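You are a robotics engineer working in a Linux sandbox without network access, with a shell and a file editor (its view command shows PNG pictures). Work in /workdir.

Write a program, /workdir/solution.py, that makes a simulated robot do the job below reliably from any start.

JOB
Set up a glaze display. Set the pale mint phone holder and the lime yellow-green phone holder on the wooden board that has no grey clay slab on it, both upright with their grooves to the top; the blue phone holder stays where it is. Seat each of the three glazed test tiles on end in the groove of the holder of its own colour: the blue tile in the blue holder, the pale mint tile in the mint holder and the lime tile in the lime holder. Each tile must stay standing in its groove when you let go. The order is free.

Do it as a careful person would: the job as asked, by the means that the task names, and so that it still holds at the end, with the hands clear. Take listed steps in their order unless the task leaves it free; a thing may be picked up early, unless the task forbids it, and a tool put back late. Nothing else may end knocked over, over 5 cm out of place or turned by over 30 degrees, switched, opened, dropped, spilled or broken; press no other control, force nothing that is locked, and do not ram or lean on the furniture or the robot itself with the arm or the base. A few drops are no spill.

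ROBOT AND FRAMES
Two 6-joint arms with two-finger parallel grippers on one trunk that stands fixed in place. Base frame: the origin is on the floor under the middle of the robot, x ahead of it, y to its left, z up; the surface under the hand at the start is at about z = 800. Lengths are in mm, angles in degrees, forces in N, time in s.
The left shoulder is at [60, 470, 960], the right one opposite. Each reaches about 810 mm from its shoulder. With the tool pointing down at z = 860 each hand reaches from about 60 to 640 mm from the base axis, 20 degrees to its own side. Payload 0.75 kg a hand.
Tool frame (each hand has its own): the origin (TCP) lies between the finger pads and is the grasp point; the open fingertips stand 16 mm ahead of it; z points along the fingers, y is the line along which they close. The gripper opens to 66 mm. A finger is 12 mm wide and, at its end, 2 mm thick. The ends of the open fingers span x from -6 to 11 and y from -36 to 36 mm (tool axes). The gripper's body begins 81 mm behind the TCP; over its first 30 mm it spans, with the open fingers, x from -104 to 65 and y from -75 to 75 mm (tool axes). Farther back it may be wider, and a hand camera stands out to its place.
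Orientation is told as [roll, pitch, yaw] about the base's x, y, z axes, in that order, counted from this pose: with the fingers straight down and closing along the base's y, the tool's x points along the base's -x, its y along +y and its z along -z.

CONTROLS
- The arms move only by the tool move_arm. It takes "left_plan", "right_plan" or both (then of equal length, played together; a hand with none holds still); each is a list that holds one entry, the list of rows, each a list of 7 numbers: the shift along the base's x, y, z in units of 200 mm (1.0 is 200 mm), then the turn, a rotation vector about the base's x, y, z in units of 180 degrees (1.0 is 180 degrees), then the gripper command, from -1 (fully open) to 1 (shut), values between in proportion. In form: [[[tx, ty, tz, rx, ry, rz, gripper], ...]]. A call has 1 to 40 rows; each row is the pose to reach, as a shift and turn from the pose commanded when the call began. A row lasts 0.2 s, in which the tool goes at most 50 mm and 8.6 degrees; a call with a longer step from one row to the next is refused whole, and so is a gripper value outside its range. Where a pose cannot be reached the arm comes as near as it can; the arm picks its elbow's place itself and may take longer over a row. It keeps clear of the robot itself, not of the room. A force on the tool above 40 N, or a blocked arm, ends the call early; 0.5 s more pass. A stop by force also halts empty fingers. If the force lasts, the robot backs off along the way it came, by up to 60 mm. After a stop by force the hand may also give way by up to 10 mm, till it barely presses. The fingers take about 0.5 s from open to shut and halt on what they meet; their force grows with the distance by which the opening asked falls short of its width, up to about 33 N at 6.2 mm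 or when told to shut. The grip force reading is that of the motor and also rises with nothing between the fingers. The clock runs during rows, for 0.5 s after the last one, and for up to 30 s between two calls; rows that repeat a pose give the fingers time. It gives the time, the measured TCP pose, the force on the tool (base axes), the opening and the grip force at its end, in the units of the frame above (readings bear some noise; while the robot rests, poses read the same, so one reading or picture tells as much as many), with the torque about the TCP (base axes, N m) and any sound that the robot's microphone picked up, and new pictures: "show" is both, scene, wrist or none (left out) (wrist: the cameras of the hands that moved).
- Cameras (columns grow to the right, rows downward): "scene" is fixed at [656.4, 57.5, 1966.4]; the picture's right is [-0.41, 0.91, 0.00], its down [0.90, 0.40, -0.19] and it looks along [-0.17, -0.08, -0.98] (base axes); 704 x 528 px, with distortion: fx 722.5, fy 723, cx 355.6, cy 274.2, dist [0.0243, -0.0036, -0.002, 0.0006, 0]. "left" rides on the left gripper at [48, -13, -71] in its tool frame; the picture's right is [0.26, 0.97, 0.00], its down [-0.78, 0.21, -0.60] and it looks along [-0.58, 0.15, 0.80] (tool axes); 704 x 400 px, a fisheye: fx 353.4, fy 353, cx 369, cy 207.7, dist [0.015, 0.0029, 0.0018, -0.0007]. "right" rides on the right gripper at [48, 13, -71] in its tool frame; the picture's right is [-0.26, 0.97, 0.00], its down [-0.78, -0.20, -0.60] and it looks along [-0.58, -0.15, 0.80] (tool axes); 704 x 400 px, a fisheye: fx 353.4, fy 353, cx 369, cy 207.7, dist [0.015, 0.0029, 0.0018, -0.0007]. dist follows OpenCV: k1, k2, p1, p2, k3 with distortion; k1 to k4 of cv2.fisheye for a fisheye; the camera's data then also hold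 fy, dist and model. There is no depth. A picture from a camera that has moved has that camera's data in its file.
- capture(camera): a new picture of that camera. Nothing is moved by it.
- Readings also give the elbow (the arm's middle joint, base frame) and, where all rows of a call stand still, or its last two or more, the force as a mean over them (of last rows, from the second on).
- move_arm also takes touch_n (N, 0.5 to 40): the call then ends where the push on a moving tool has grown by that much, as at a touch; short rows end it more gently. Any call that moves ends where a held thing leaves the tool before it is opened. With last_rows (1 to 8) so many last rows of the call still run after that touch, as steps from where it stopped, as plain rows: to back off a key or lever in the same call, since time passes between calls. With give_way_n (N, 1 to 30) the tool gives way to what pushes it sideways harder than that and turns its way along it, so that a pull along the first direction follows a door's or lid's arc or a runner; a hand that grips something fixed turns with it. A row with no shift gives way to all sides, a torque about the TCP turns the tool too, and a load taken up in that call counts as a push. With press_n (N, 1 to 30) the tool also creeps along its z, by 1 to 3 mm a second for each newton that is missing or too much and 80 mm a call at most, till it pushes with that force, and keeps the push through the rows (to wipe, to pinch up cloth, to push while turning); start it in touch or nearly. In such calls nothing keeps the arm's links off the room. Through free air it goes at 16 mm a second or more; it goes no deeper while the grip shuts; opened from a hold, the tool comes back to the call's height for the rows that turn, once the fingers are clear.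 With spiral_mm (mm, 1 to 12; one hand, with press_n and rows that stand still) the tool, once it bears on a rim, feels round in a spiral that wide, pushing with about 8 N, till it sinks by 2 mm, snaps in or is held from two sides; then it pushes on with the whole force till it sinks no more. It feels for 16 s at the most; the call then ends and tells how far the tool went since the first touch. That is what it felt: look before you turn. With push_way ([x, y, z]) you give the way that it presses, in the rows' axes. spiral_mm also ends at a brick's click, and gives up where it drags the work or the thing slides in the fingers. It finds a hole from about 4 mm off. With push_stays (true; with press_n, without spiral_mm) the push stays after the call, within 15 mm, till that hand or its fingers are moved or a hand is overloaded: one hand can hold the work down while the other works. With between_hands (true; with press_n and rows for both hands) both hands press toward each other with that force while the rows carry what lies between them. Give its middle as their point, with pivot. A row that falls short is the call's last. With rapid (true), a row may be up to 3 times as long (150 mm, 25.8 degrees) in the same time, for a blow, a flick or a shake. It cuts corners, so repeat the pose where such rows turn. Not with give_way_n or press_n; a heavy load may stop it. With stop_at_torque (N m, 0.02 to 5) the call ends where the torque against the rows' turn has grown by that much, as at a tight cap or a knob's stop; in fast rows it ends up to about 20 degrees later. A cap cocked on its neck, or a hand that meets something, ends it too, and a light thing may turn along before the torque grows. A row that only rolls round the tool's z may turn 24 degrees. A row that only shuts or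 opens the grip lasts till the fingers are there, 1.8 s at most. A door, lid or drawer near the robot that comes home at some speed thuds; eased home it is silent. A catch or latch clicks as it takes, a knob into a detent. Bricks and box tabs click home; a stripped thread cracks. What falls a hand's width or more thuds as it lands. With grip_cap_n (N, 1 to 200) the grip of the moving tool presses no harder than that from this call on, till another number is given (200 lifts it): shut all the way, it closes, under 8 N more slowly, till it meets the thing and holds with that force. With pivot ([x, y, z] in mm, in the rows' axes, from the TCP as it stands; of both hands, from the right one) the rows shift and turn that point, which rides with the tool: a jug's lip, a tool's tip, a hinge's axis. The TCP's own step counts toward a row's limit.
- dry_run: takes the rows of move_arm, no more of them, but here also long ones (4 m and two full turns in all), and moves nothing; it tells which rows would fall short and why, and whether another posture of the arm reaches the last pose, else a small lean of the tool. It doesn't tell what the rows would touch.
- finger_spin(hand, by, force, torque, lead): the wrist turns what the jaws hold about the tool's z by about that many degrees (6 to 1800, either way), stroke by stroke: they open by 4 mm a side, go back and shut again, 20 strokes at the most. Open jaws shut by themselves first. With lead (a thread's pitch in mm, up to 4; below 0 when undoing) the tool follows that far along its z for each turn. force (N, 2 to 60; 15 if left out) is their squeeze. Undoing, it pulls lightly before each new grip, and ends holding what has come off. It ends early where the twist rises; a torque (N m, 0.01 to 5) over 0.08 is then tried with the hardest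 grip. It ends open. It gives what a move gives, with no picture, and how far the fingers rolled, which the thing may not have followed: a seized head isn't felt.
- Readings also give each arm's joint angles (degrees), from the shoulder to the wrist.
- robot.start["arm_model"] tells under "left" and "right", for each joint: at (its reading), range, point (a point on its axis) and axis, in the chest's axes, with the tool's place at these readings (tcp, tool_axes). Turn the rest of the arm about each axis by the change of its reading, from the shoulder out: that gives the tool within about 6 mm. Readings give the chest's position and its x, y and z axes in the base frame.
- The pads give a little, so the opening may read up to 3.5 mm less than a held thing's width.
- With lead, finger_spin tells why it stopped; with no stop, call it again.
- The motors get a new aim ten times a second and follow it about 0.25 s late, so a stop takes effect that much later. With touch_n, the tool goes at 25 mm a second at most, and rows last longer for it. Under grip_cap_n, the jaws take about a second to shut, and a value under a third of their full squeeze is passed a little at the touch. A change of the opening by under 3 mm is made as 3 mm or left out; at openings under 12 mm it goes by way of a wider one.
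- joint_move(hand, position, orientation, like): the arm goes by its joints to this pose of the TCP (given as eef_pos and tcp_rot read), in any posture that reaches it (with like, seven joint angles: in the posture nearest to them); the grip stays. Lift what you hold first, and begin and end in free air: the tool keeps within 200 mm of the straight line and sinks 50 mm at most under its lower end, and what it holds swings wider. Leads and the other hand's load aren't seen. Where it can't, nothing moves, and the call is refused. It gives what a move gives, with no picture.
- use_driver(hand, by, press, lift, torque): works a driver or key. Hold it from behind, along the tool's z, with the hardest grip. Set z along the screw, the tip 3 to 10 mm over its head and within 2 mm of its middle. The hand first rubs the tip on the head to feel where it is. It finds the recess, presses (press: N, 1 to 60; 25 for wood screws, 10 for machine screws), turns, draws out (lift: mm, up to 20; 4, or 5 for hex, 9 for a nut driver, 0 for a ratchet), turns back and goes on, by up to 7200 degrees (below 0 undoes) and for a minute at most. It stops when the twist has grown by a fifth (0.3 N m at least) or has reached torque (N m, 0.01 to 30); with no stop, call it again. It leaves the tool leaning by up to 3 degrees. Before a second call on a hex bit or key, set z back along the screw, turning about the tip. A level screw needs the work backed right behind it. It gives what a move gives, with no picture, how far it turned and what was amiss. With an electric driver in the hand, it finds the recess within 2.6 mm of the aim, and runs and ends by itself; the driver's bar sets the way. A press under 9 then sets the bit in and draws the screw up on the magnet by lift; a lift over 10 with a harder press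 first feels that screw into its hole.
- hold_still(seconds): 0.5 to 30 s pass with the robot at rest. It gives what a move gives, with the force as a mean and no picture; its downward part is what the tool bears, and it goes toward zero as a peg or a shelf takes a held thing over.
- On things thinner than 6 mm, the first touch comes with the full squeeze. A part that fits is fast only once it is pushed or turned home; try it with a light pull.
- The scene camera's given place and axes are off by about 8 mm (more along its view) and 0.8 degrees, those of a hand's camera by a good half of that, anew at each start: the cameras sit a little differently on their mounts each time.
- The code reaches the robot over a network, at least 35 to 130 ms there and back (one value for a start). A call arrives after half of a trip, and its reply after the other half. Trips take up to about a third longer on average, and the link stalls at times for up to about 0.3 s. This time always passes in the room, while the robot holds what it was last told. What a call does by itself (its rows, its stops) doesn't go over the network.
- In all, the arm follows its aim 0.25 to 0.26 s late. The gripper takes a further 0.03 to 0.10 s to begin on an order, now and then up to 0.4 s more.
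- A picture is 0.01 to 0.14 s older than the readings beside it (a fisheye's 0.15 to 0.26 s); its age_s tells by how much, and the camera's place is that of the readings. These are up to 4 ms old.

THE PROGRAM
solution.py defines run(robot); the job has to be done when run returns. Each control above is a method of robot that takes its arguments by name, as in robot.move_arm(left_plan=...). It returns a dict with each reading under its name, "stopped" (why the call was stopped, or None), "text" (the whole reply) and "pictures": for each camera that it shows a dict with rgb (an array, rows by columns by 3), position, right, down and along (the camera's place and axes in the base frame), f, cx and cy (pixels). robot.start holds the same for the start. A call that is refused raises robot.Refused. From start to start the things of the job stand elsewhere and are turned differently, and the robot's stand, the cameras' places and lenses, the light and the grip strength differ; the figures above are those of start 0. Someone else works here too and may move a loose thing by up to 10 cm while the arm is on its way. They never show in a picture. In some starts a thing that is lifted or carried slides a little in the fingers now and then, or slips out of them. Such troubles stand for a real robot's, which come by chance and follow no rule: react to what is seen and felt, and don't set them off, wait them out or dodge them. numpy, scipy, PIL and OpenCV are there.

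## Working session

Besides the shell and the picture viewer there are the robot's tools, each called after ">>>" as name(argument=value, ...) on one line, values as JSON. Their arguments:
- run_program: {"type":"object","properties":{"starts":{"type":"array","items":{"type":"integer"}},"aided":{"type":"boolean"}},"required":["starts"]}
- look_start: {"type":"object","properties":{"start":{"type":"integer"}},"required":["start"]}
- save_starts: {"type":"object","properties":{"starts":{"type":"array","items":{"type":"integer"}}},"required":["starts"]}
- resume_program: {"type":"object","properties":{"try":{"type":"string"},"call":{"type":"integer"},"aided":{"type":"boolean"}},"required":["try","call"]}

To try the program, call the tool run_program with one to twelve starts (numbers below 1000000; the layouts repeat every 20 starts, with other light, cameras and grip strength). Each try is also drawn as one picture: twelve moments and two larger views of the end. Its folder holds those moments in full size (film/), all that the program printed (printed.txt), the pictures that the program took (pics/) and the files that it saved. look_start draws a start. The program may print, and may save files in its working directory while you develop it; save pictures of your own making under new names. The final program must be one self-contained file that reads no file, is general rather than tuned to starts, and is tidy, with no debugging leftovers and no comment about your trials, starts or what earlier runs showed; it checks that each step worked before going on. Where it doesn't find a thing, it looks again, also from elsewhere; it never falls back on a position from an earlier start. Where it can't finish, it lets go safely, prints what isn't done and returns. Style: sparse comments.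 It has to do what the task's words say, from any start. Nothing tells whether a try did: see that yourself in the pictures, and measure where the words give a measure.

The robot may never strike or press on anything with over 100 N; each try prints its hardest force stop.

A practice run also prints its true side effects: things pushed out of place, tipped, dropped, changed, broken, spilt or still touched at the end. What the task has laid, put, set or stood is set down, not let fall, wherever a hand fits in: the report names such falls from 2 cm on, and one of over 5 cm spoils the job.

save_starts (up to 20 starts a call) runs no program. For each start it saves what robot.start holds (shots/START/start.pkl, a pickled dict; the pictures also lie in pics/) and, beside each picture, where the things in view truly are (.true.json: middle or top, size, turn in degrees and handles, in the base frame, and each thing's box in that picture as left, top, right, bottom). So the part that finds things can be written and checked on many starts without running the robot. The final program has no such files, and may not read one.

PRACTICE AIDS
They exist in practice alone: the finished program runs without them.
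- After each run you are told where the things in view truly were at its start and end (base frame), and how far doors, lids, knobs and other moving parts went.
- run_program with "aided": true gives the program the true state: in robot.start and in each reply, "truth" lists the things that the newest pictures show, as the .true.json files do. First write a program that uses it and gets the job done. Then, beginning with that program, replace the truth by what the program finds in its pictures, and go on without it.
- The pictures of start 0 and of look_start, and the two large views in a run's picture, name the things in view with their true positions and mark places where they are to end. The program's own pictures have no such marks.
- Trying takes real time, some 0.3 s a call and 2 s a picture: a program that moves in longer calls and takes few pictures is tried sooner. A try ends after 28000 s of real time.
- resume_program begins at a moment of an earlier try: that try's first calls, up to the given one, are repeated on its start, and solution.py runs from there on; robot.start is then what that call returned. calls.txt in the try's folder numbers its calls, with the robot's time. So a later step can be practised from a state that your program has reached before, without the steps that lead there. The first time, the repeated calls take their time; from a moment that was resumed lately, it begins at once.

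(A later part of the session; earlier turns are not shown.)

```bash
cd /workdir && cat src/d_world.py
```

```text
# ---------------------------------------------------------------- what is where

def spreads(shift, angle):
    return np.r_[np.broadcast_to(shift, 3), np.broadcast_to(angle, 3) * DEG]


LOOSE = spreads((50, 50, 0.2), (0.15, 0.15, 15))
WOBBLE = spreads(3.0, 0.6)
CELL = 2.5


class World:
    """Kalman filter over the things' poses, the cameras' mounts and the arms' errors."""

    def __init__(self, start, arms):
        self.arms = arms
        self.mean, self.covariance = np.zeros(0), np.zeros((0, 0))
        self.mounts, self.mount_state, self.arm_state, self.wobble, self.seen_at = {}, {}, {}, {}, {}
        for name, data in start["pictures"].items():
            axes = np.column_stack([data["right"], data["down"], data["along"]])
            pose = frame(data["position"], Rotation.from_matrix(axes).as_matrix())
            if name in arms:
                self.mounts[name] = inverse(tool_pose(start, name)) @ pose
                self.mount_state[name] = self.add_state(spreads(4.5, 0.35))
                offsets, sags = np.array([0.7, 1.5, 2, 2.5, 3, 3]), np.array([0, 0.15, 0.3, 1.5, 1.5, 0])
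                self.arm_state[name] = self.add_state(np.r_[offsets * DEG, sags * DEG, 5, 5, 5])
                self.wobble[name] = self.add_state(WOBBLE)
                self.seen_at[name] = arms[name].angles
            else:
                self.mounts[name] = pose
                self.mount_state[name] = self.add_state(spreads((8, 8, 15), 0.6))
        length, width, thickness = np.array(TILE_SIZE) / 2
        tile = [box((-length, length), (-width, width), (-thickness, thickness))]
        depth, breadth, height = BOARD_SIZE
        board = [box((-depth / 2, depth / 2), (-breadth / 2, breadth / 2), (0, height))]
        self.board = Thing("board", "wood", board, 0.3, spacing=8)
        self.tiles = {colour: Thing("tile", colour, tile, 0.25) for colour in COLOURS}
        self.holders = {colour: Thing("holder", colour, holder_solids(**HOLDERS[colour]), 0.7)
                        for colour in COLOURS}
        self.things = [self.board, *self.holders.values(), *self.tiles.values()]
        for thing in self.things:
            thing.state = self.add_state(LOOSE)
        self.fingers = {side: finger_solids(side) for side in (1, -1)}

    def add_state(self, spread):
        old = len(self.mean)
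        self.mean = np.r_[self.mean, np.zeros(len(spread))]
        self.covariance = np.pad(self.covariance, (0, len(spread)))
        state = np.arange(old, len(self.mean))
        self.covariance[state, state] = np.square(spread) + 1e-12
        return state

    def put(self, thing, pose, spread=LOOSE, hand=None):
        """Starts a thing's pose afresh; for a held thing it is given in the hand's axes."""
        thing.origin, thing.hand = pose, hand
        self.mean[thing.state] = 0
        self.covariance[thing.state, :] = self.covariance[:, thing.state] = 0
        self.covariance[thing.state, thing.state] = spread ** 2

    def doubt(self, thing, spread):
        self.covariance[thing.state, thing.state] += spread ** 2

    def own_pose(self, thing):
        return thing.origin if thing.state is None else nudged(thing.origin, self.mean[thing.state])

    def pose(self, thing):
        pose = self.own_pose(thing)
        return self.hand_pose(thing.hand) @ pose if thing.hand else pose

    def joint_errors(self, hand, angles):
        errors = self.mean[self.arm_state[hand]]
        return errors[:6] + errors[6:12] * self.arms[hand].linkage.loads(angles)

    def tool_error(self, hand, angles):
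        kept = self.likeness(hand, angles)
        return kept * self.mean[self.wobble[hand]] + np.r_[self.mean[self.arm_state[hand][12:]], 0, 0, 0]

    def likeness(self, hand, angles):
        """How much of the unexplained error at the last picture still holds in this posture."""
        apart = np.linalg.norm((angles - self.seen_at[hand]) * (1, 1, 0.6, 0.6, 0.6, 0.4))
        return np.exp(-(apart / (35 * DEG)) ** 1.5)

    def hand_pose(self, hand, angles=None):
        """Where the tool truly is at these joint readings."""
        arm = self.arms[hand]
        angles = arm.angles if angles is None else angles
        pose = arm.linkage.forward(angles + self.joint_errors(hand, angles))[0]
        return nudged(pose, self.tool_error(hand, angles))

    def angles_for(self, hand, pose):
        """The joint readings at which the tool truly has this pose; None out of reach."""
        linkage = self.arms[hand].linkage
        angles = linkage.solve(shifted(pose, -self.mean[self.arm_state[hand][12:]]))
        for _ in range(2):
            if angles is None:
                return None
            true = linkage.solve(nudged(pose, -self.tool_error(hand, angles)))
            angles = None if true is None else true - self.joint_errors(hand, angles)
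        return angles

    def camera_pose(self, camera):
        mount = nudged(self.mounts[camera], self.mean[self.mount_state[camera]])
        return self.hand_pose(camera) @ mount if camera in self.arms else mount

    def motions(self, state, origin, hand):
        """How a body that stands in the room or rides on a hand moves with each state."""
        result = np.zeros((6, len(self.mean)))
        carrier = np.eye(4)
        if hand:
            arm = self.arms[hand]
            carrier = self.hand_pose(hand)
            _, points, axes = arm.linkage.forward(arm.angles)
            joints = np.vstack([np.cross(points, axes).T, axes.T])
            result[:, self.arm_state[hand]] = np.hstack(
                [joints, joints * arm.linkage.loads(arm.angles), np.eye(6)[:, :3]])
            result[:, self.wobble[hand]] = twists(carrier[:3, 3])
        if state is not None:
            result[:, state] = twists(origin, carrier[:3, :3])
        return result

    def advance(self, hand):
        angles, state = self.arms[hand].angles, self.wobble[hand]
        kept = min(self.likeness(hand, angles), 0.995)
        self.mean[state] *= kept
        self.covariance[state, :] *= kept
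        self.covariance[:, state] *= kept
        self.covariance[state, state] += (1 - kept ** 2) * WOBBLE ** 2
        self.seen_at[hand] = angles

    def finger_things(self, hand):
        things = []
        for side, solids in self.fingers.items():
            finger = Thing("finger", "dark", solids[:1], 0.1, spacing=8)
            finger.origin, finger.hand = frame(Y * side * self.arms[hand].width / 2), hand
            things.append(finger)
        return things

    def hidden(self, picture, camera, but):
        """Mask of the pixels where the fingers or other known things are in the way."""
        view = inverse(self.camera_pose(camera))
        mask = np.zeros(picture.size, np.uint8)
        for thing in self.things:
            if thing.origin is not None and thing is not but and thing is not self.board:
                picture.cover(thing.solids, view @ self.pose(thing), mask)
        if camera in self.arms and (but is None or but.kind != "finger"):
            for side, solids in self.fingers.items():
                pose = view @ self.hand_pose(camera) @ frame(Y * side * self.arms[camera].width / 2)
                picture.cover(solids, pose, mask)
        return grown(mask, 3 if camera in self.arms else 1)

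    def fit(self, picture, camera, things, reach):
        """Fits the things' outlines to the picture, starting `reach` pixels off at the most.

        Updates the filter, and returns for each thing the share of its outline that was found.
        """
        prior, prior_information = self.mean.copy(), np.linalg.inv(self.covariance)
        view = self.camera_pose(camera)
        moves = self.motions(self.mount_state[camera], view[:3, 3], camera if camera in self.arms else None)
        relative = [self.motions(thing.state, self.pose(thing)[:3, 3], thing.hand) - moves for thing in things]
        reaches = [int(r) for r in reach * 0.62 ** np.arange(8) if r > 4] + [4, 3, 3]
        for reach in reaches:
            view = self.camera_pose(camera)
            slopes, offsets, noises, owners, counts = [], [], [], [], []
            for number, thing in enumerate(things):
                mask = self.hidden(picture, camera, thing)
                points, outward, pixels, normals, gains = picture.contour(thing, inverse(view) @ self.pose(thing))
                counts.append(0)
                if len(points) == 0:
                    continue
                offset, seen = picture.edges_near(thing.score(picture) * (mask == 0), pixels, normals, reach)
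                sides = pixels + np.array([-3, 3])[:, None, None] * normals
                counts[-1] = int((sample(mask, sides).max(0) == 0).sum())
                points, outward = place(view, points), outward @ view[:3, :3].T
                slope = gains[:, None] * np.hstack([outward, np.cross(points, outward)]) @ relative[number]
                slopes.append(slope[seen])
                offsets.append(offset[seen])
                noises.append(np.hypot(0.6, gains[seen] * thing.roughness))
                owners.append(np.full(seen.sum(), number))
            if not slopes:
                return np.zeros(len(things)), np.zeros(len(things))
            slopes, offsets, noises, owners = map(np.concatenate, (slopes, offsets, noises, owners))
            # Neighbouring points share their errors, so a thing counts as a limited number of them.
            shares = np.minimum(1, 30 / np.bincount(owners, minlength=1).clip(1))[owners]
            step = np.zeros(len(prior))
            for scale in (reach / 2, reach / 4, reach / 6):
                misses = offsets - slopes @ step
                weights = shares / noises ** 2 / (1 + (misses / np.maximum(scale, 1.5 * noises)) ** 2) ** 2
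                weights /= max(1, reach / 6) ** 2
                information = prior_information + slopes.T @ (slopes * weights[:, None])
                step = np.linalg.solve(information, slopes.T @ (weights * offsets)
                                       + prior_information @ (prior - self.mean))
            self.mean = self.mean + step
        covariance = np.linalg.inv(information)
        self.covariance = (covariance + covariance.T) / 2
        close = np.abs(offsets - slopes @ step) < np.maximum(1.5, 2 * noises)
        found = np.bincount(owners[close], minlength=len(things))
        return np.minimum(found / np.maximum(counts, 1), 1), found

    def top_view(self, picture, camera, image, middle, cells):
        """An image as seen from above on the level plane through the middle."""
        xs, ys = (np.arange(-n, n + 1) * CELL for n in cells)
        points = np.stack(np.meshgrid(xs, ys, [0], indexing="ij"), -1)[:, :, 0] + middle
        return sample(image, picture.project(place(inverse(self.camera_pose(camera)), points)))

    def search(self, picture, camera, thing, score, middle, radius, yaws):
        """For each yaw, the merit (1 at best) and the level pose at which the thing matches best."""
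        eye = self.camera_pose(camera)[:3, 3] - middle
        rise = thing.points[:, 2].max() - (thing.size[2] / 2 if thing.kind == "holder" else 0)
        reach = int((np.linalg.norm(thing.size[:2]) / 2 + thing.size[2]) / CELL) + 5
        cells = (np.broadcast_to(radius, 2) / CELL).astype(int)
        score = (score * (self.hidden(picture, camera, thing) == 0)).astype(np.float32)
        plan = self.top_view(picture, camera, score, middle + Z * rise, cells + reach)
        if camera not in self.arms:
            # From afar, a groove or a gleam would cut a thing in two.
            plan = -grown(-grown(plan, 5), 5)
        matches = []
        for yaw in yaws:
            inside = np.zeros((2 * reach + 1,) * 2, np.uint8)
            for solid in thing.solids:
                rays = solid.points @ turn(Z * yaw).T - eye
                shadow = (eye + rays * (rise - eye[2]) / rays[:, 2:])[:, 1::-1] / CELL + reach
                cv2.fillConvexPoly(inside, cv2.convexHull(np.round(shadow * 8).astype(np.int32)), 1, shift=3)
            ring = grown(inside, 4) - inside
            kernel = (inside / inside.sum() - ring / ring.sum()).astype(np.float32) / 2
            merits = cv2.matchTemplate(plan, kernel, cv2.TM_CCORR)
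            spot = np.unravel_index(merits.argmax(), merits.shape)
            matches.append((merits.max(), flat_pose(*(middle[:2] + (spot - cells) * CELL), middle[2], yaw)))
        return matches

    def on_board(self, points, margin=0.0):
        local = place(inverse(self.pose(self.board)), points)
        return bool((np.abs(local[..., :2]) < self.board.size[:2] / 2 - margin).all())

    def resting(self, thing, position):
        """The position at the height where the thing lies there."""
        level = TABLE + BOARD_SIZE[2] * (thing is not self.board and self.on_board(position))
        return np.array([*position[:2], level - thing.points[:, 2].min()])

    def choose(self, picture, camera, thing, poses, spread, reach):
        """Fits the thing from each of the poses and keeps the best. Returns its share and its lead."""
        before, results = (self.mean.copy(), self.covariance.copy()), []
        for pose in poses:
            self.mean, self.covariance = (array.copy() for array in before)
            self.put(thing, pose, spread, thing.hand)
            results.append((self.fit(picture, camera, [thing], reach)[0][0], self.own_pose(thing)))
        results.sort(key=lambda result: -result[0])
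        self.mean, self.covariance = before
        self.put(thing, results[0][1], spread, thing.hand)
        return results[0][0], results[0][0] - results[-1 if len(poses) == 1 else 1][0]
```

```bash
cd /workdir && cat src/e_plan.py
```

```text
# ---------------------------------------------------------------- planning

MAP_MIDDLE, MAP_CELLS = np.array([500.0, 0.0, TABLE]), (200, 360)
CLUTTER_HEIGHT = 95.0
Plan = collections.namedtuple("Plan", "cost hand grip opening goal")


def lattice(xs, ys, zs):
    return np.array(list(itertools.product(xs, ys, zs)), float)


BODY = np.vstack([
    lattice((30, 48, 66), (-36, -12, 12, 36), (-60, -95)),
    lattice((-30, 30), np.linspace(-75, 75, 9), (-81, -111)),
    lattice((-104, -80, -55), (-25, 0, 25), (-96, -123, -150)),
    lattice((-35, 35), (-35, 35), (-140, -170, -200, -230)),
])


def finger_points(opening):
    wedge, root = (solid.points for solid in finger_solids(1))
    tips, ends = wedge[[0, 1, 2, 3]], wedge[[4, 6, 5, 7]]
    points = np.vstack([tips + (ends - tips) * share for share in np.linspace(0, 1, 7)] + [root])
    points = points + Y * opening / 2
    return np.vstack([points, points * (1, -1, 1)])


def leaning(tilt, azimuth):
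    """Tool axes with the fingers leaning towards the azimuth; the camera is below them if tilt > 0."""
    return turn(Z * azimuth) @ turn(-Y * tilt) @ DOWN


def pinch(point, axes):
    """The tool's pose with the fingertips at a point."""
    return frame(point - axes @ FINGERTIP, axes)


def look_pose(grasp):
    return grasp @ frame((18, 0, -75))


def hover_pose(thing, grasp):
    return shifted(grasp, Z * 14) if thing.kind == "tile" else grasp @ frame((0, 0, -34))


def retreat_pose(release):
    return release @ frame((0, 0, -50))


class Planner:
    """Chooses grips and goals, and leads the hands over a height map of the table."""

    def __init__(self, world):
        self.world = world
        self.clutter = np.zeros([2 * n + 1 for n in MAP_CELLS], np.uint8)

    @staticmethod
    def cells(points):
        cells = np.round((points[..., :2] - MAP_MIDDLE[:2]) / CELL).astype(int) + MAP_CELLS
        return np.clip(cells, 0, 2 * np.array(MAP_CELLS))

    def note_clutter(self, picture):
        """Whatever covers the table and is not one of the job's things counts as tall."""
        world = self.world
        known = picture.cover(world.board.solids, inverse(world.camera_pose("scene")) @ world.pose(world.board))
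        known = grown(known | world.hidden(picture, "scene", None), 3)
        covered = (~picture.bare & (known == 0)).astype(np.uint8)
        clutter = world.top_view(picture, "scene", covered, MAP_MIDDLE + Z * 45, MAP_CELLS)
        clutter[:self.cells(world.pose(world.board)[:3, 3] - X * 200)[0]] = 0
        self.clutter = grown(1 - grown(1 - clutter, 10), 13)

    def heights(self, skip, margin):
        heights = np.full(self.clutter.shape, TABLE, np.float32)
        heights[:self.cells(X * 185)[0]] = TABLE + 36
        for arm in self.world.arms.values():
            cv2.circle(heights, self.cells(arm.linkage.shoulder)[::-1].tolist(), int(100 / CELL), TABLE + 110, -1)
        shapes = [place(self.world.pose(thing), solid.points) for thing in self.world.things
                  if thing.origin is not None and thing.hand is None and thing not in skip
                  for solid in thing.solids]
        for points in sorted(shapes, key=lambda points: points[:, 2].max()):
            rim = cv2.convexHull(self.cells(points)[:, ::-1].astype(np.int32))
            cv2.fillConvexPoly(heights, rim, float(points[:, 2].max()))
        return grown(heights, int(margin / CELL))

    def gaps(self, heights, points):
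        return points[:, 2] - heights[tuple(self.cells(points).T)]

    def strain(self, hand, pose):
        """Grows as a joint nears the end of its range; infinite out of reach."""
        angles = self.world.angles_for(hand, pose)
        if angles is None:
            return np.inf
        _, shoulder, elbow, forearm, wrist, roll = angles / DEG
        room = np.array([64 - shoulder, elbow - 22, 165 - elbow, 169 - abs(forearm), wrist - 16, 119 - wrist,
                         169 - abs(roll)])
        return np.exp(-room / 10).sum() if room.min() > 0 else np.inf

    def cost(self, hand, poses, fingers, heights):
        total = 0
        for pose in poses:
            body, tips = place(pose, BODY), place(pose, fingers)
            gap = self.gaps(heights, body).min()
            if gap < 5 or self.gaps(heights, tips).min() < -1:
                return np.inf
            points = np.vstack([body, tips])
            depth = (self.clutter[tuple(self.cells(points).T)] * (TABLE + CLUTTER_HEIGHT - points[:, 2])).max()
            total += 2 * np.exp(-gap / 8) + 3 * np.clip(depth / 25, 0, 1) + self.strain(hand, pose)
            if total == np.inf:
                break
        return total

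    def holder_grips(self, holder):
        """Grips on a roll, one finger in the groove: (cost, tool in the holder's axes, opening)."""
        for roll, extra in (("big", 0), ("small", 2.5)):
            start, end, height = HOLDERS[holder.colour][roll]
            for side, along, across in itertools.product((1, -1), (0, -14, 14, -28, 28, -40, 40),
                                                         (0, -8, 8, -15, 15, -23, 23)):
                axes = turn(Y * across * DEG) @ leaning(along * DEG, side * np.pi / 2)
                point = np.array([(start + end) / 2, 0, height / 2]) + axes[:, 2] * (5 if roll == "big" else 2)
                yield extra + ((along + 10) / 40) ** 2 + (across / 14) ** 2, pinch(point, axes), end - start + 14

    def tile_grips(self, tile):
        """Grips across the width, with the fingers leaning towards the end that is to go down."""
        face = np.sign(self.world.pose(tile)[2, 2])
        for end, camera_low, tilt in itertools.product((0, np.pi), (True, False), (42, 34, 26, 50, 58)):
            base = turn(X * np.pi * (face < 0)) @ turn(Z * end)
            axes = leaning(tilt * DEG, 0) if camera_low else leaning(-tilt * DEG, np.pi)
            point = np.array([-13, 0, 5 * np.sin(tilt * DEG) - TILE_SIZE[2] / 2])
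            yield 3 * (not camera_low) + ((tilt - 42) / 16) ** 2, frame(axes=base) @ pinch(point, axes), OPENING

    def holder_goals(self, holder):
        """Free places on the board, best at its near corners with the groove crosswise."""
        board = self.world.pose(self.world.board)
        others = [self.world.pose(other) for other in self.world.holders.values()
                  if other is not holder and other.origin is not None]
        goals = []
        for x, y, quarter in itertools.product((-56, 0, 56), (-97, -50, 0, 50, 97), range(4)):
            pose = board @ flat_pose(x, y, BOARD_SIZE[2], quarter * np.pi / 2)
            rim = place(pose, lattice(np.linspace(-41, 41, 5), np.linspace(-38, 38, 5), [0]))
            if all(np.abs(place(inverse(other), rim)[:, :2]).max(1).min() > 49 for other in others):
                away = np.linalg.norm(pose[:2, 3] - self.world.pose(holder)[:2, 3])
                goals.append(((x + 56) / 30 + (97 - abs(y)) / 20 + 2 * (quarter % 2) + away / 100, pose))
        return sorted(goals, key=lambda goal: goal[0])[:12]

    def seat(self, tile, grip, side):
        """The tile's pose on end in its groove, with the end down that the fingers lean to."""
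        shape = HOLDERS[tile.colour]
        down = np.sign(grip[0, 2])
        axes = np.column_stack([-down * Z, side * Y, np.cross(-down * Z, side * Y)])
        middle = ((shape["big"][1] + shape["small"][0]) / 2, 0, shape["floor"] + TILE_SIZE[0] / 2)
        return self.world.pose(self.world.holders[tile.colour]) @ frame(middle, axes)

    def plan(self, thing, hands=HANDS):
        """The best way to take a thing and to put it where it belongs."""
        pose, heights = self.world.pose(thing), self.heights([thing], 5)
        picks = []
        for hand in hands:
            if np.linalg.norm(pose[:3, 3] - self.world.arms[hand].linkage.shoulder) > 780:
                continue
            for extra, grip, opening in self.tile_grips(thing) if thing.kind == "tile" else self.holder_grips(thing):
                grasp = pose @ grip
                cost = extra + self.cost(hand, [grasp, look_pose(grasp)], finger_points(opening), heights)
                picks.append(Plan(cost, hand, grip, opening, None))
        best = Plan(np.inf, None, None, None, None)
        slots = self.holder_goals(thing) if thing.kind == "holder" else None
        for pick in sorted(picks, key=lambda pick: pick.cost)[:40]:
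            goals = slots if slots is not None else [(0, self.seat(thing, pick.grip, side)) for side in (1, -1)]
            for extra, goal in goals:
                if pick.cost + extra < best.cost:
                    release = goal @ pick.grip
                    poses = [release, shifted(release, Z * 45), retreat_pose(release)]
                    cost = pick.cost + extra + self.cost(pick.hand, poses, finger_points(pick.opening), heights)
                    best = min(best, pick._replace(cost=cost, goal=goal), key=lambda plan: plan.cost)
        if best.hand is None:
            raise Trouble(f"no way to take the {thing.name} and set it in place")
        return best

    def route(self, hand, end, margin):
        """Readings from here to the end, straight in the joints, with the shoulder lifting where needed."""
        world, arm = self.world, self.world.arms[hand]
        points = np.vstack([BODY, finger_points(arm.width)] + [
            place(world.own_pose(thing), thing.points) for thing in world.things if thing.hand == hand])
        heights = np.maximum(self.heights([], 20), self.clutter * np.float32(TABLE + CLUTTER_HEIGHT))
        fine = np.linspace(arm.angles, end, 13)
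        poses = [arm.linkage.forward(angles)[0] for angles in fine]
        changes = np.array([difference(*pair) for pair in zip(poses, poses[1:])]).reshape(-1, 2, 3)
        count = int(12 * (np.linalg.norm(changes, axis=2).max(0) / (28, 6.5 * DEG)).max()) + 2
        path = np.linspace(arm.angles, end, count + 1)
        levels = np.linspace(*(world.hand_pose(hand, angles)[2, 3] for angles in (arm.angles, end)), count + 1)
        lifts = np.zeros(count + 1)
        for k in range(1, count):
            for _ in range(3):
                pose = world.hand_pose(hand, path[k] - np.eye(6)[1] * lifts[k])
                need = max(margin - self.gaps(heights, place(pose, points)).min(), levels[k] - pose[2, 3])
                lifts[k] += need / max(np.linalg.norm(pose[:2, 3] - arm.linkage.shoulder[:2]), 200)
        order = np.arange(count + 1)
        lifts = (lifts - 3 * DEG * np.maximum(np.abs(order - order[:, None]) - 1, 0)).max(1)
        rise = [arm.angles - np.eye(6)[1] * lift for lift in np.arange(0, lifts[0], 3 * DEG)[1:]]
        fall = [end - np.eye(6)[1] * lift for lift in np.arange(0, max(lifts[-1], 1e-6), 3 * DEG)[::-1]]
        return rise + list(path - np.eye(6)[1] * lifts[:, None]) + fall
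```

```bash
cd /workdir && cat src/f_job.py; cat dev/wrap.py; cat dev/h.py; cat dev/build.py; cat dev/ov.py
```

```text
# ---------------------------------------------------------------- the job

SETTLED = spreads((1.5, 1.5, 0.2), (0.15, 0.15, 1.5))
IN_HAND = spreads((2.5, 0.7, 2.5), (2, 3, 1.5))


def best_of(matches):
    return max(matches, key=lambda match: match[0])


def tilt_of(axis):
    return np.arccos(min(abs(axis[2]), 1))


class Job:
    def __init__(self, robot):
        self.robot = robot
        self.arms = {hand: Arm(robot, hand) for hand in HANDS}
        self.world = World(robot.start, self.arms)
        self.planner = Planner(self.world)
        self.out = set()
        self.seated = set()
        self.taken_at = None

    # ---- moving

    def angles_for(self, hand, pose):
        angles = self.world.angles_for(hand, pose)
        limits = self.arms[hand].linkage.limits
        if angles is None or (angles < limits[:, 0]).any() or (angles > limits[:, 1]).any():
            raise Trouble(f"a pose is out of the {hand} arm's reach")
        return angles

    def travel(self, hand, pose, margin=25):
        for other in self.out - {hand}:
            self.park(other)
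        self.out.add(hand)
        self.arms[hand].follow(self.planner.route(hand, self.angles_for(hand, pose), margin))

    def slide(self, hand, pose, free=True, step=12):
        """Moves the tool in a straight line."""
        start = self.world.hand_pose(hand)
        change = difference(pose, start)
        count = int(max(np.linalg.norm(change[:3]) / step, np.linalg.norm(change[3:]) / (4 * DEG))) + 1
        path = [self.angles_for(hand, nudged(start, change * (k + 1) / count)) for k in range(count)]
        self.arms[hand].follow(path, free)

    def reach(self, hand, pose, within=1.5):
        """Goes to the pose, then trims the miss sideways; small steps in height only stick and slip."""
        self.slide(hand, pose)
        for _ in range(2):
            miss = difference(pose, self.world.hand_pose(hand))
            if np.linalg.norm(miss[:2]) < within and abs(miss[2]) < 4 and np.linalg.norm(miss[3:]) < DEG:
                return
            self.slide(hand, shifted(pose, -Z * miss[2] * (abs(miss[2]) < 4)))

    def touch_down(self, hand, pose):
        """Lowers the tool to the pose and on till it is held up, then takes the pressure off."""
        for depth in (3, 7, 11, 15):
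            self.slide(hand, shifted(pose, -Z * depth), free=False, step=4)
            if self.world.hand_pose(hand)[2, 3] > pose[2, 3] - depth + 3:
                self.arms[hand].relax()
                return
        raise Trouble("nothing was felt below the hand")

    def rest_angles(self, hand):
        linkage = self.arms[hand].linkage
        azimuth = np.sign(linkage.shoulder[1]) * 35 * DEG
        return linkage.solve(frame(linkage.shoulder + turn(Z * azimuth) @ (290, 0, 50), leaning(0, azimuth)))

    def park(self, hand):
        self.arms[hand].follow(self.planner.route(hand, self.rest_angles(hand), 30))
        self.out.discard(hand)

    # ---- looking

    def picture(self, camera):
        if camera in self.arms:
            self.world.advance(camera)
        return Picture(self.robot.capture(camera=camera)["pictures"][camera])

    def fit(self, picture, camera, reach):
        """Fits all known things; returns the share of each one's outline that was found."""
        things = [thing for thing in self.world.things if thing.origin is not None and thing.hand in (None, camera)]
        shares, counts = self.world.fit(picture, camera, things, reach)
        return dict(zip(things, shares * (counts >= 12)))

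    def spot(self, picture, thing):
        """Finds a thing anywhere within reach in the scene picture; None if it is not there."""
        world = self.world
        scores = [thing.match(picture)]
        if thing.kind == "tile":
            board = picture.cover(world.board.solids, inverse(world.camera_pose("scene")) @ world.pose(world.board))
            scores.append(np.where(board > 0, 0, np.maximum(scores[0], picture.glare)))
        for score in scores:
            merit, pose = best_of(world.search(picture, "scene", thing, score, np.array([490, 0, TABLE]),
                                               (300, 520), np.arange(-90, 90, 15) * DEG))
            merit, pose = best_of(world.search(picture, "scene", thing, score, world.resting(thing, pose[:3, 3]),
                                               30, yaw_of(pose) + np.arange(-12, 13, 3) * DEG))
            if merit > 0.65:
                return pose
        return None

    def survey(self):
        """Brings all places up to date from the scene camera, with both arms out of the way."""
        for hand in list(self.out):
            self.park(hand)
        world, picture = self.world, self.picture("scene")
        for thing in world.things:
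            if thing in self.seated:
                continue
            known = None if thing.origin is None else world.pose(thing)
            pose = self.spot(picture, thing)
            if pose is None:
                thing.origin = None
            elif known is None or not self.alike(thing, pose, known):
                world.put(thing, pose, LOOSE)
            if world.board.origin is None:
                raise Trouble("the board is not in view")
        self.fit(picture, "scene", 6)
        self.planner.note_clutter(picture)

    @staticmethod
    def alike(thing, pose, other):
        period = np.pi / 2 if thing.kind == "holder" else np.pi
        twist = (yaw_of(pose) - yaw_of(other) + period / 2) % period - period / 2
        return np.linalg.norm(pose[:3, 3] - other[:3, 3]) < 8 and abs(twist) < 12 * DEG

    def calibrate(self, hand):
        """Looks down on the board: the fingers tell the camera's mount, the board the arm's errors."""
        world = self.world
        side = np.sign(self.arms[hand].linkage.shoulder[1])
        axes = leaning(-36 * DEG, np.pi)
        eye = world.pose(world.board)[:3, 3] + (-25, 20 * side, 205)
        self.travel(hand, frame(eye - axes @ world.mounts[hand][:3, 3], axes))
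        picture = self.picture(hand)
        shares, _ = world.fit(picture, hand, world.finger_things(hand), 40)
        if shares.min() < 0.2:
            raise Trouble(f"the {hand} fingers were not seen")
        world.fit(picture, hand, [world.board], 70)
        self.find(picture, hand, world.holders["blue"])

    def find(self, picture, hand, thing):
        """Finds a thing near its supposed place in a hand's picture, and which way a holder faces."""
        world = self.world
        pose, score = world.pose(thing), thing.score(picture)
        turns = np.arange(4 if thing.kind == "holder" else 1) * 90
        matches = [best_of(world.search(picture, hand, thing, score, world.resting(thing, pose[:3, 3]), 40,
                                        yaw_of(pose) + (quarter + np.arange(-21, 22, 3)) * DEG)) for quarter in turns]
        share, lead = world.choose(picture, hand, thing, [pose for _, pose in matches], LOOSE, 12)
        if self.fit(picture, hand, 20)[thing] < 0.5:
            raise Trouble(f"the {thing.name} is not where it was")
        return lead

    def track(self, hand, things, reach=14):
        """Looks again, and makes sure that the things are where they are thought to be."""
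        for thing in things:
            self.world.doubt(thing, IN_HAND if thing.hand else SETTLED)
        shares = self.fit(self.picture(hand), hand, reach)
        for thing in things:
            if shares[thing] < 0.4:
                raise Trouble(f"the {thing.name} is not where it should be")

    # ---- handling

    def approach(self, thing):
        """Brings a hand before the thing and returns the plan for it."""
        world, plan = self.world, self.planner.plan(thing)
        for _ in range(4):
            hand = plan.hand
            self.travel(hand, look_pose(world.pose(thing) @ plan.grip))
            self.find(self.picture(hand), hand, thing)
            plan = self.planner.plan(thing)
            miss = difference(look_pose(world.pose(thing) @ plan.grip), world.hand_pose(hand))
            if plan.hand == hand and np.linalg.norm(miss[:3]) < 45 and np.linalg.norm(miss[3:]) < 22 * DEG:
                return plan
        raise Trouble(f"the {thing.name} could not be approached")

    def take(self, thing):
        world, plan = self.world, self.approach(thing)
        hand, arm = plan.hand, self.arms[plan.hand]
        arm.opening = plan.opening
        self.slide(hand, hover_pose(thing, world.pose(thing) @ plan.grip))
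        self.track(hand, [thing])
        grasp = world.pose(thing) @ plan.grip
        if thing.kind == "tile":
            self.touch_down(hand, grasp)
        else:
            self.reach(hand, grasp, 3)
        self.track(hand, [thing])
        held = inverse(world.hand_pose(hand)) @ world.pose(thing)
        arm.grip(0)
        if abs(arm.width - (TILE_SIZE[1] if thing.kind == "tile" else plan.opening - 14)) > 6:
            raise Trouble(f"the grip on the {thing.name} is {arm.width:.0f} mm wide")
        # Shutting squares the thing up between the fingers.
        planned = inverse(plan.grip)
        change = difference(held, planned) * (1, 0, 1, 0, 1, 0)
        world.put(thing, nudged(planned, change), IN_HAND, hand)
        self.taken_at = world.hand_pose(hand)
        self.slide(hand, shifted(self.taken_at, Z * 22), step=5)
        self.track(hand, [thing])
        return plan

    def let_go(self, thing):
        """Opens, draws the hand back and returns where the thing was left."""
        hand, pose = thing.hand, self.world.pose(thing)
        arm = self.arms[hand]
        self.world.put(thing, pose)
        arm.grip(OPENING if thing.kind == "tile" else min(arm.width + 13, OPENING))
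        self.slide(hand, retreat_pose(self.world.hand_pose(hand)), step=8)
        arm.opening = OPENING
        return pose

    def lay(self, thing, goal):
        world, hand = self.world, thing.hand
        self.travel(hand, shifted(goal, Z * 16) @ inverse(world.own_pose(thing)), 14)
        self.track(hand, [thing])
        self.touch_down(hand, goal @ inverse(world.own_pose(thing)))
        pose = self.let_go(thing)
        world.put(thing, flat_pose(*world.resting(thing, pose[:3, 3]), yaw_of(pose)))
        self.track(hand, [thing])

    def set_holder(self, holder):
        self.lay(holder, self.take(holder).goal)

    def seat_tile(self, tile):
        world, plan = self.world, self.take(tile)
        hand, holder = plan.hand, world.holders[tile.colour]
        seat = inverse(world.pose(holder)) @ plan.goal

        def release(height):
            return shifted(world.pose(holder) @ seat, Z * height) @ inverse(world.own_pose(tile))

        self.travel(hand, release(60), 14)
        self.track(hand, [tile, holder], 20)
        self.reach(hand, release(40))
        self.track(hand, [tile, holder])
        self.reach(hand, release(12))
        self.track(hand, [holder])
        self.touch_down(hand, release(0))
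        self.track(hand, [holder])
        world.put(tile, self.let_go(tile), spreads((3, 3, 1), (6, 6, 3)))
        self.seated.add(tile)
        self.track(hand, [tile, holder])

    def recover(self):
        """Puts back what a hand still holds, and frees the hand."""
        world = self.world
        for hand in list(self.out):
            arm = self.arms[hand]
            held = next((thing for thing in world.things if thing.hand == hand), None)
            if held and arm.width > 20:
                self.travel(hand, shifted(self.taken_at, Z * 30), 25)
                self.touch_down(hand, self.taken_at)
                self.let_go(held)
            elif held:
                held.origin, held.hand = None, None
                self.slide(hand, shifted(world.hand_pose(hand), Z * 50))
            else:
                if arm.opening == 0:
                    arm.grip(min(arm.width + 13, OPENING))
                self.slide(hand, retreat_pose(world.hand_pose(hand)))
            arm.opening = OPENING
            self.park(hand)

    def placed(self, holder):
        return holder.origin is not None and self.world.on_board(place(self.world.pose(holder), holder.points))

    def steps_left(self):
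        holders, tiles = self.world.holders, self.world.tiles
        return ([(self.set_holder, holders[colour]) for colour in ("mint", "lime") if not self.placed(holders[colour])]
                + [(self.seat_tile, tile) for tile in tiles.values() if tile not in self.seated])

    def work(self):
        for hand, arm in self.arms.items():
            arm.jump(self.rest_angles(hand))
        self.survey()
        for hand in HANDS:
            self.calibrate(hand)
        tries = collections.Counter()
        while True:
            self.survey()
            steps = [(step, thing) for step, thing in self.steps_left() if tries[thing] < 3 and thing.origin is not None
                     and (thing.kind == "holder" or self.placed(self.world.holders[thing.colour]))]
            if not steps:
                return
            step, thing = steps[0]
            tries[thing] += 1
            try:
                step(thing)
            except Trouble as trouble:
                print(trouble)
                self.recover()


def run(robot):
    Job(robot).work()
import pickle, time, traceback
np.set_printoptions(suppress=True,linewidth=220,precision=1)
_N={'ware board':'wood board','blue phone holder':'blue holder','lime green phone holder':'lime holder','mint phone holder':'mint holder','blue test tile':'blue tile','lime test tile':'lime tile','mint test tile':'mint tile'}
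class _R:
    def __init__(s,r): s.r=r; s.start=r.start; s.Refused=r.Refused; s.n=0; s.truth=r.start.get('truth'); s.last=r.start; s.log=[]
    def __getattr__(s,k):
        def f(**kw):
            s.n+=1; o=getattr(s.r,k)(**kw); s.log.append((k,kw,o))
            if o.get('truth'): s.truth=o['truth']
            if k!='capture': s.last=o
            if o.get('stopped'): print('   !!',s.n,o['stopped'])
            return o
        return f
def _wrap(cls,name,after=None,before=None):
    o=getattr(cls,name)
    def f(s,*a,**k):
        if before: before(s,*a,**k)
        r=o(s,*a,**k)
        if after: after(s,r,*a,**k)
        return r
    setattr(cls,name,f)
_run=run
def run(robot):
    R=_R(robot); snaps=[]
    def fit(J,r,pic,cam,*a):
        W=J.world; im=pic.data['rgb'].copy(); v=inverse(W.camera_pose(cam))
        for t in list(r)+(W.finger_things(cam) if cam in J.arms else []):
            for u in pic.contour(t,v@W.pose(t))[2]: cv2.circle(im,(int(round(u[0]*8)),int(round(u[1]*8))),6,(255,0,0),-1,cv2.LINE_AA,3)
        cv2.putText(im,f'{R.n} {cam}',(5,20),0,.7,(255,255,0),2); cv2.imwrite(f'o{R.n:03d}.jpg',im[:,:,::-1])
        print(f'  [{R.n}] fit {cam}',' '.join(f'{t.colour[0]}{t.kind[0]}:{x:.2f}' for t,x in r.items() if x>0),'wob',W.mean[W.wobble[cam]]*[1,1,1,57,57,57] if cam in J.arms else '')
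        T={_N[x['name']]:x for x in R.truth or [] if 'centre' in x and x['name'] in _N}
        for t in r:
            if t.hand or t in J.seated or (t.kind!='board' and r[t]>0 and cam!='scene' and np.linalg.norm(place(v,W.pose(t)[:3,3]))<220):
                p=W.pose(t); c=place(p,(t.points.max(0)+t.points.min(0))/2); x=T.get(t.name)
                print('      ',t.name,'H' if t.hand else '',c,'yaw %.1f tilt %.1f'%(yaw_of(p)/DEG,np.degrees(np.arccos(p[2,2]))),'z0 %.1f'%place(p,t.points)[:,2].min(),(f"| err {c-x['centre']} yaw {x['yaw']} tilt {x['tilt']} z0 {x['foot_top_z'][0]}" if x else ''),('own '+str(W.mean[t.state]*[1,1,1,57,57,57]) if t.hand else ''))
    def snap(J,r,cam):
        W=J.world; snaps.append(dict(n=R.n,cam=cam,mean=W.mean.copy(),cov=W.covariance.copy(),things=[(t.origin,t.hand) for t in W.things],arms={h:(a.angles,a.width) for h,a in J.arms.items()},seen=dict(W.seen_at),seated=[t.name for t in J.seated]))
    def follow(A,r,path,free=True):
        d=difference(A.linkage.forward(A.angles)[0],A.linkage.forward(path[-1])[0])
        print(f'  [{R.n}] {A.hand[0]} t={R.last["time"]} n={len(path)}','' if free else 'PRESS','miss',d[:3],d[3:]/DEG,'q',np.round(A.angles/DEG),'F',R.last[A.hand+'_ft_force'],'w',A.width)
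    _wrap(Job,'fit',fit); _wrap(Job,'picture',snap); _wrap(Arm,'follow',follow)
    _wrap(Arm,'grip',lambda A,r,o:print(f'  [{R.n}] grip',o,A.width,R.last[A.hand+'_grasp_force']))
    _wrap(World,'choose',lambda W,r,p,c,t,*a:print('   choose',t.name,np.round(r,2)))
    _wrap(Planner,'plan',lambda P,r,t,*a:print('   plan',t.name,r.hand,'cost %.2f'%r.cost,'tool z',(P.world.pose(t)@r.grip)[:3,2].round(2).tolist(),'goal',r.goal[:3,3]))
    for n in('set_holder','seat_tile','calibrate','survey','recover'):
        if hasattr(Job,n): _wrap(Job,n,before=lambda J,*a,n=n:print('==',n,*[getattr(x,'name',x) for x in a],'call',R.n))
    _wrap(Job,'calibrate',lambda J,r,h:print('   mount',J.world.mean[J.world.mount_state[h]]*[1,1,1,57,57,57]))
    oi=Trouble.__init__
    def ti(s,*a): print('   TROUBLE',*a); oi(s,*a)
    Trouble.__init__=ti
    t0=time.process_time()
    try: _run(R)
    except Exception: traceback.print_exc(file=__import__('sys').stdout)
    print('cpu %.0f calls %d'%(time.process_time()-t0,R.n))
    pickle.dump((robot.start,R.log,snaps),open('log.pkl','wb'))
import sys,pickle,json,time; sys.path.insert(0,'/workdir/dev')
import numpy as np, cv2
from S import *
import S
from mont import mont,lab
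np.set_printoptions(suppress=True,linewidth=200,precision=2)
NAMES={'ware board':'wood board','blue phone holder':'blue holder','lime green phone holder':'lime holder','mint phone holder':'mint holder','blue test tile':'blue tile','lime test tile':'lime tile','mint test tile':'mint tile'}
def truth(t):
    t=t['things'] if isinstance(t,dict) else t
    out={}
    for x in t:
        if 'centre' in x and x['name'] in NAMES:
            n=NAMES[x['name']]; z=x['foot_top_z'][0]+(3.5 if 'tile' in n else 0)
            out[n]=flat_pose(x['centre'][0],x['centre'][1],z,np.radians(x['yaw']+(90 if 'board' in n else 0)))
    return out
class FA:
    def __init__(s,st,h): s.h=h; s.linkage=Linkage(st,h); s.read(st)
    def read(s,r): s.angles=np.radians(r[s.h+'_joint angles'])[JOINTS]; s.width=r[s.h+'_gripper_width']
def overlay(W,pic,cam,things,col=(255,0,0),im=None):
    im=pic.data['rgb'].copy() if im is None else im
    v=inverse(W.camera_pose(cam))
    for t in things:
        if t.origin is None: continue
        px=pic.contour(t,v@W.pose(t))[2]
        for u in px: cv2.circle(im,(int(round(u[0]*8)),int(round(u[1]*8))),7,col,-1,cv2.LINE_AA,3)
    return im
import glob
_C={}
def load(run):
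    if run not in _C: _C[run]=pickle.load(open(sorted(glob.glob(f'/workdir/runs/{run:03d}_*'))[0]+'/log.pkl','rb'))
    return _C[run]
class FR:
    def __init__(s,st): s.start=st; s.reply=st
    def capture(s,camera): return s.reply
def restore(run,n):
    st,L,sn=load(run); s=[x for x in sn if x['n']==n][0]; J=Job(FR(st)); W=J.world
    W.mean,W.covariance=s['mean'].copy(),s['cov'].copy(); W.seen_at=dict(s['seen'])
    for t,(o,h) in zip(W.things,s['things']): t.origin,t.hand=o,h
    for h,(a,w) in s['arms'].items(): J.arms[h].angles,J.arms[h].width=a,w
    J.seated={t for t in W.things if t.name in s['seated']}; J.robot.reply=L[n-1][2]
    return J,Picture(L[n-1][2]['pictures'][s['cam']]),s['cam']
def gray(a): return np.repeat(np.clip((a+1)*127.5,0,255).astype(np.uint8)[...,None],3,2)
import glob,sys
src=''.join(open(f).read() for f in sorted(glob.glob('/workdir/src/*.py')))
extra=''.join('\n\n'+open(f).read() for f in sys.argv[1:])
open('/workdir/solution.py','w').write(src+extra)
open('/workdir/dev/S.py','w').write(src)
import sys,glob,cv2; sys.path.insert(0,'dev')
from mont import mont
run=sorted(glob.glob(f'runs/{int(sys.argv[1]):03d}_*'))[0]; a,b=(int(sys.argv[2]),int(sys.argv[3])) if len(sys.argv)>3 else (0,999)
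fs=[f for f in sorted(glob.glob(run+'/o*.jpg')) if a<=int(f[-7:-4])<=b]
ims=[cv2.imread(f)[:,:,::-1] for f in fs]; ims=[cv2.resize(i,(533,400)) if i.shape[0]>400 else i for i in ims]
n=len(ims); mont(ims,1 if n==1 else 2 if n<=4 else 3 if n<=12 else 4,'view/a.png',float(sys.argv[4]) if len(sys.argv)>4 else 1 if n<=4 else .75 if n<=12 else .55)
```

```bash
cd /workdir && df -h . && du -sh runs/* && python dev/build.py dev/wrap.py
```

```text
Filesystem      Size  Used Avail Use% Mounted on
/dev/vda        252G  1.8G   80G   3% /
70M	runs/002_start0
25M	runs/003_start0
50M	runs/004_start1
17M	runs/005_start1
8.1M	runs/006_start1
6.7M	runs/007_start1
8.3M	runs/008_start1
79M	runs/009_start1
```

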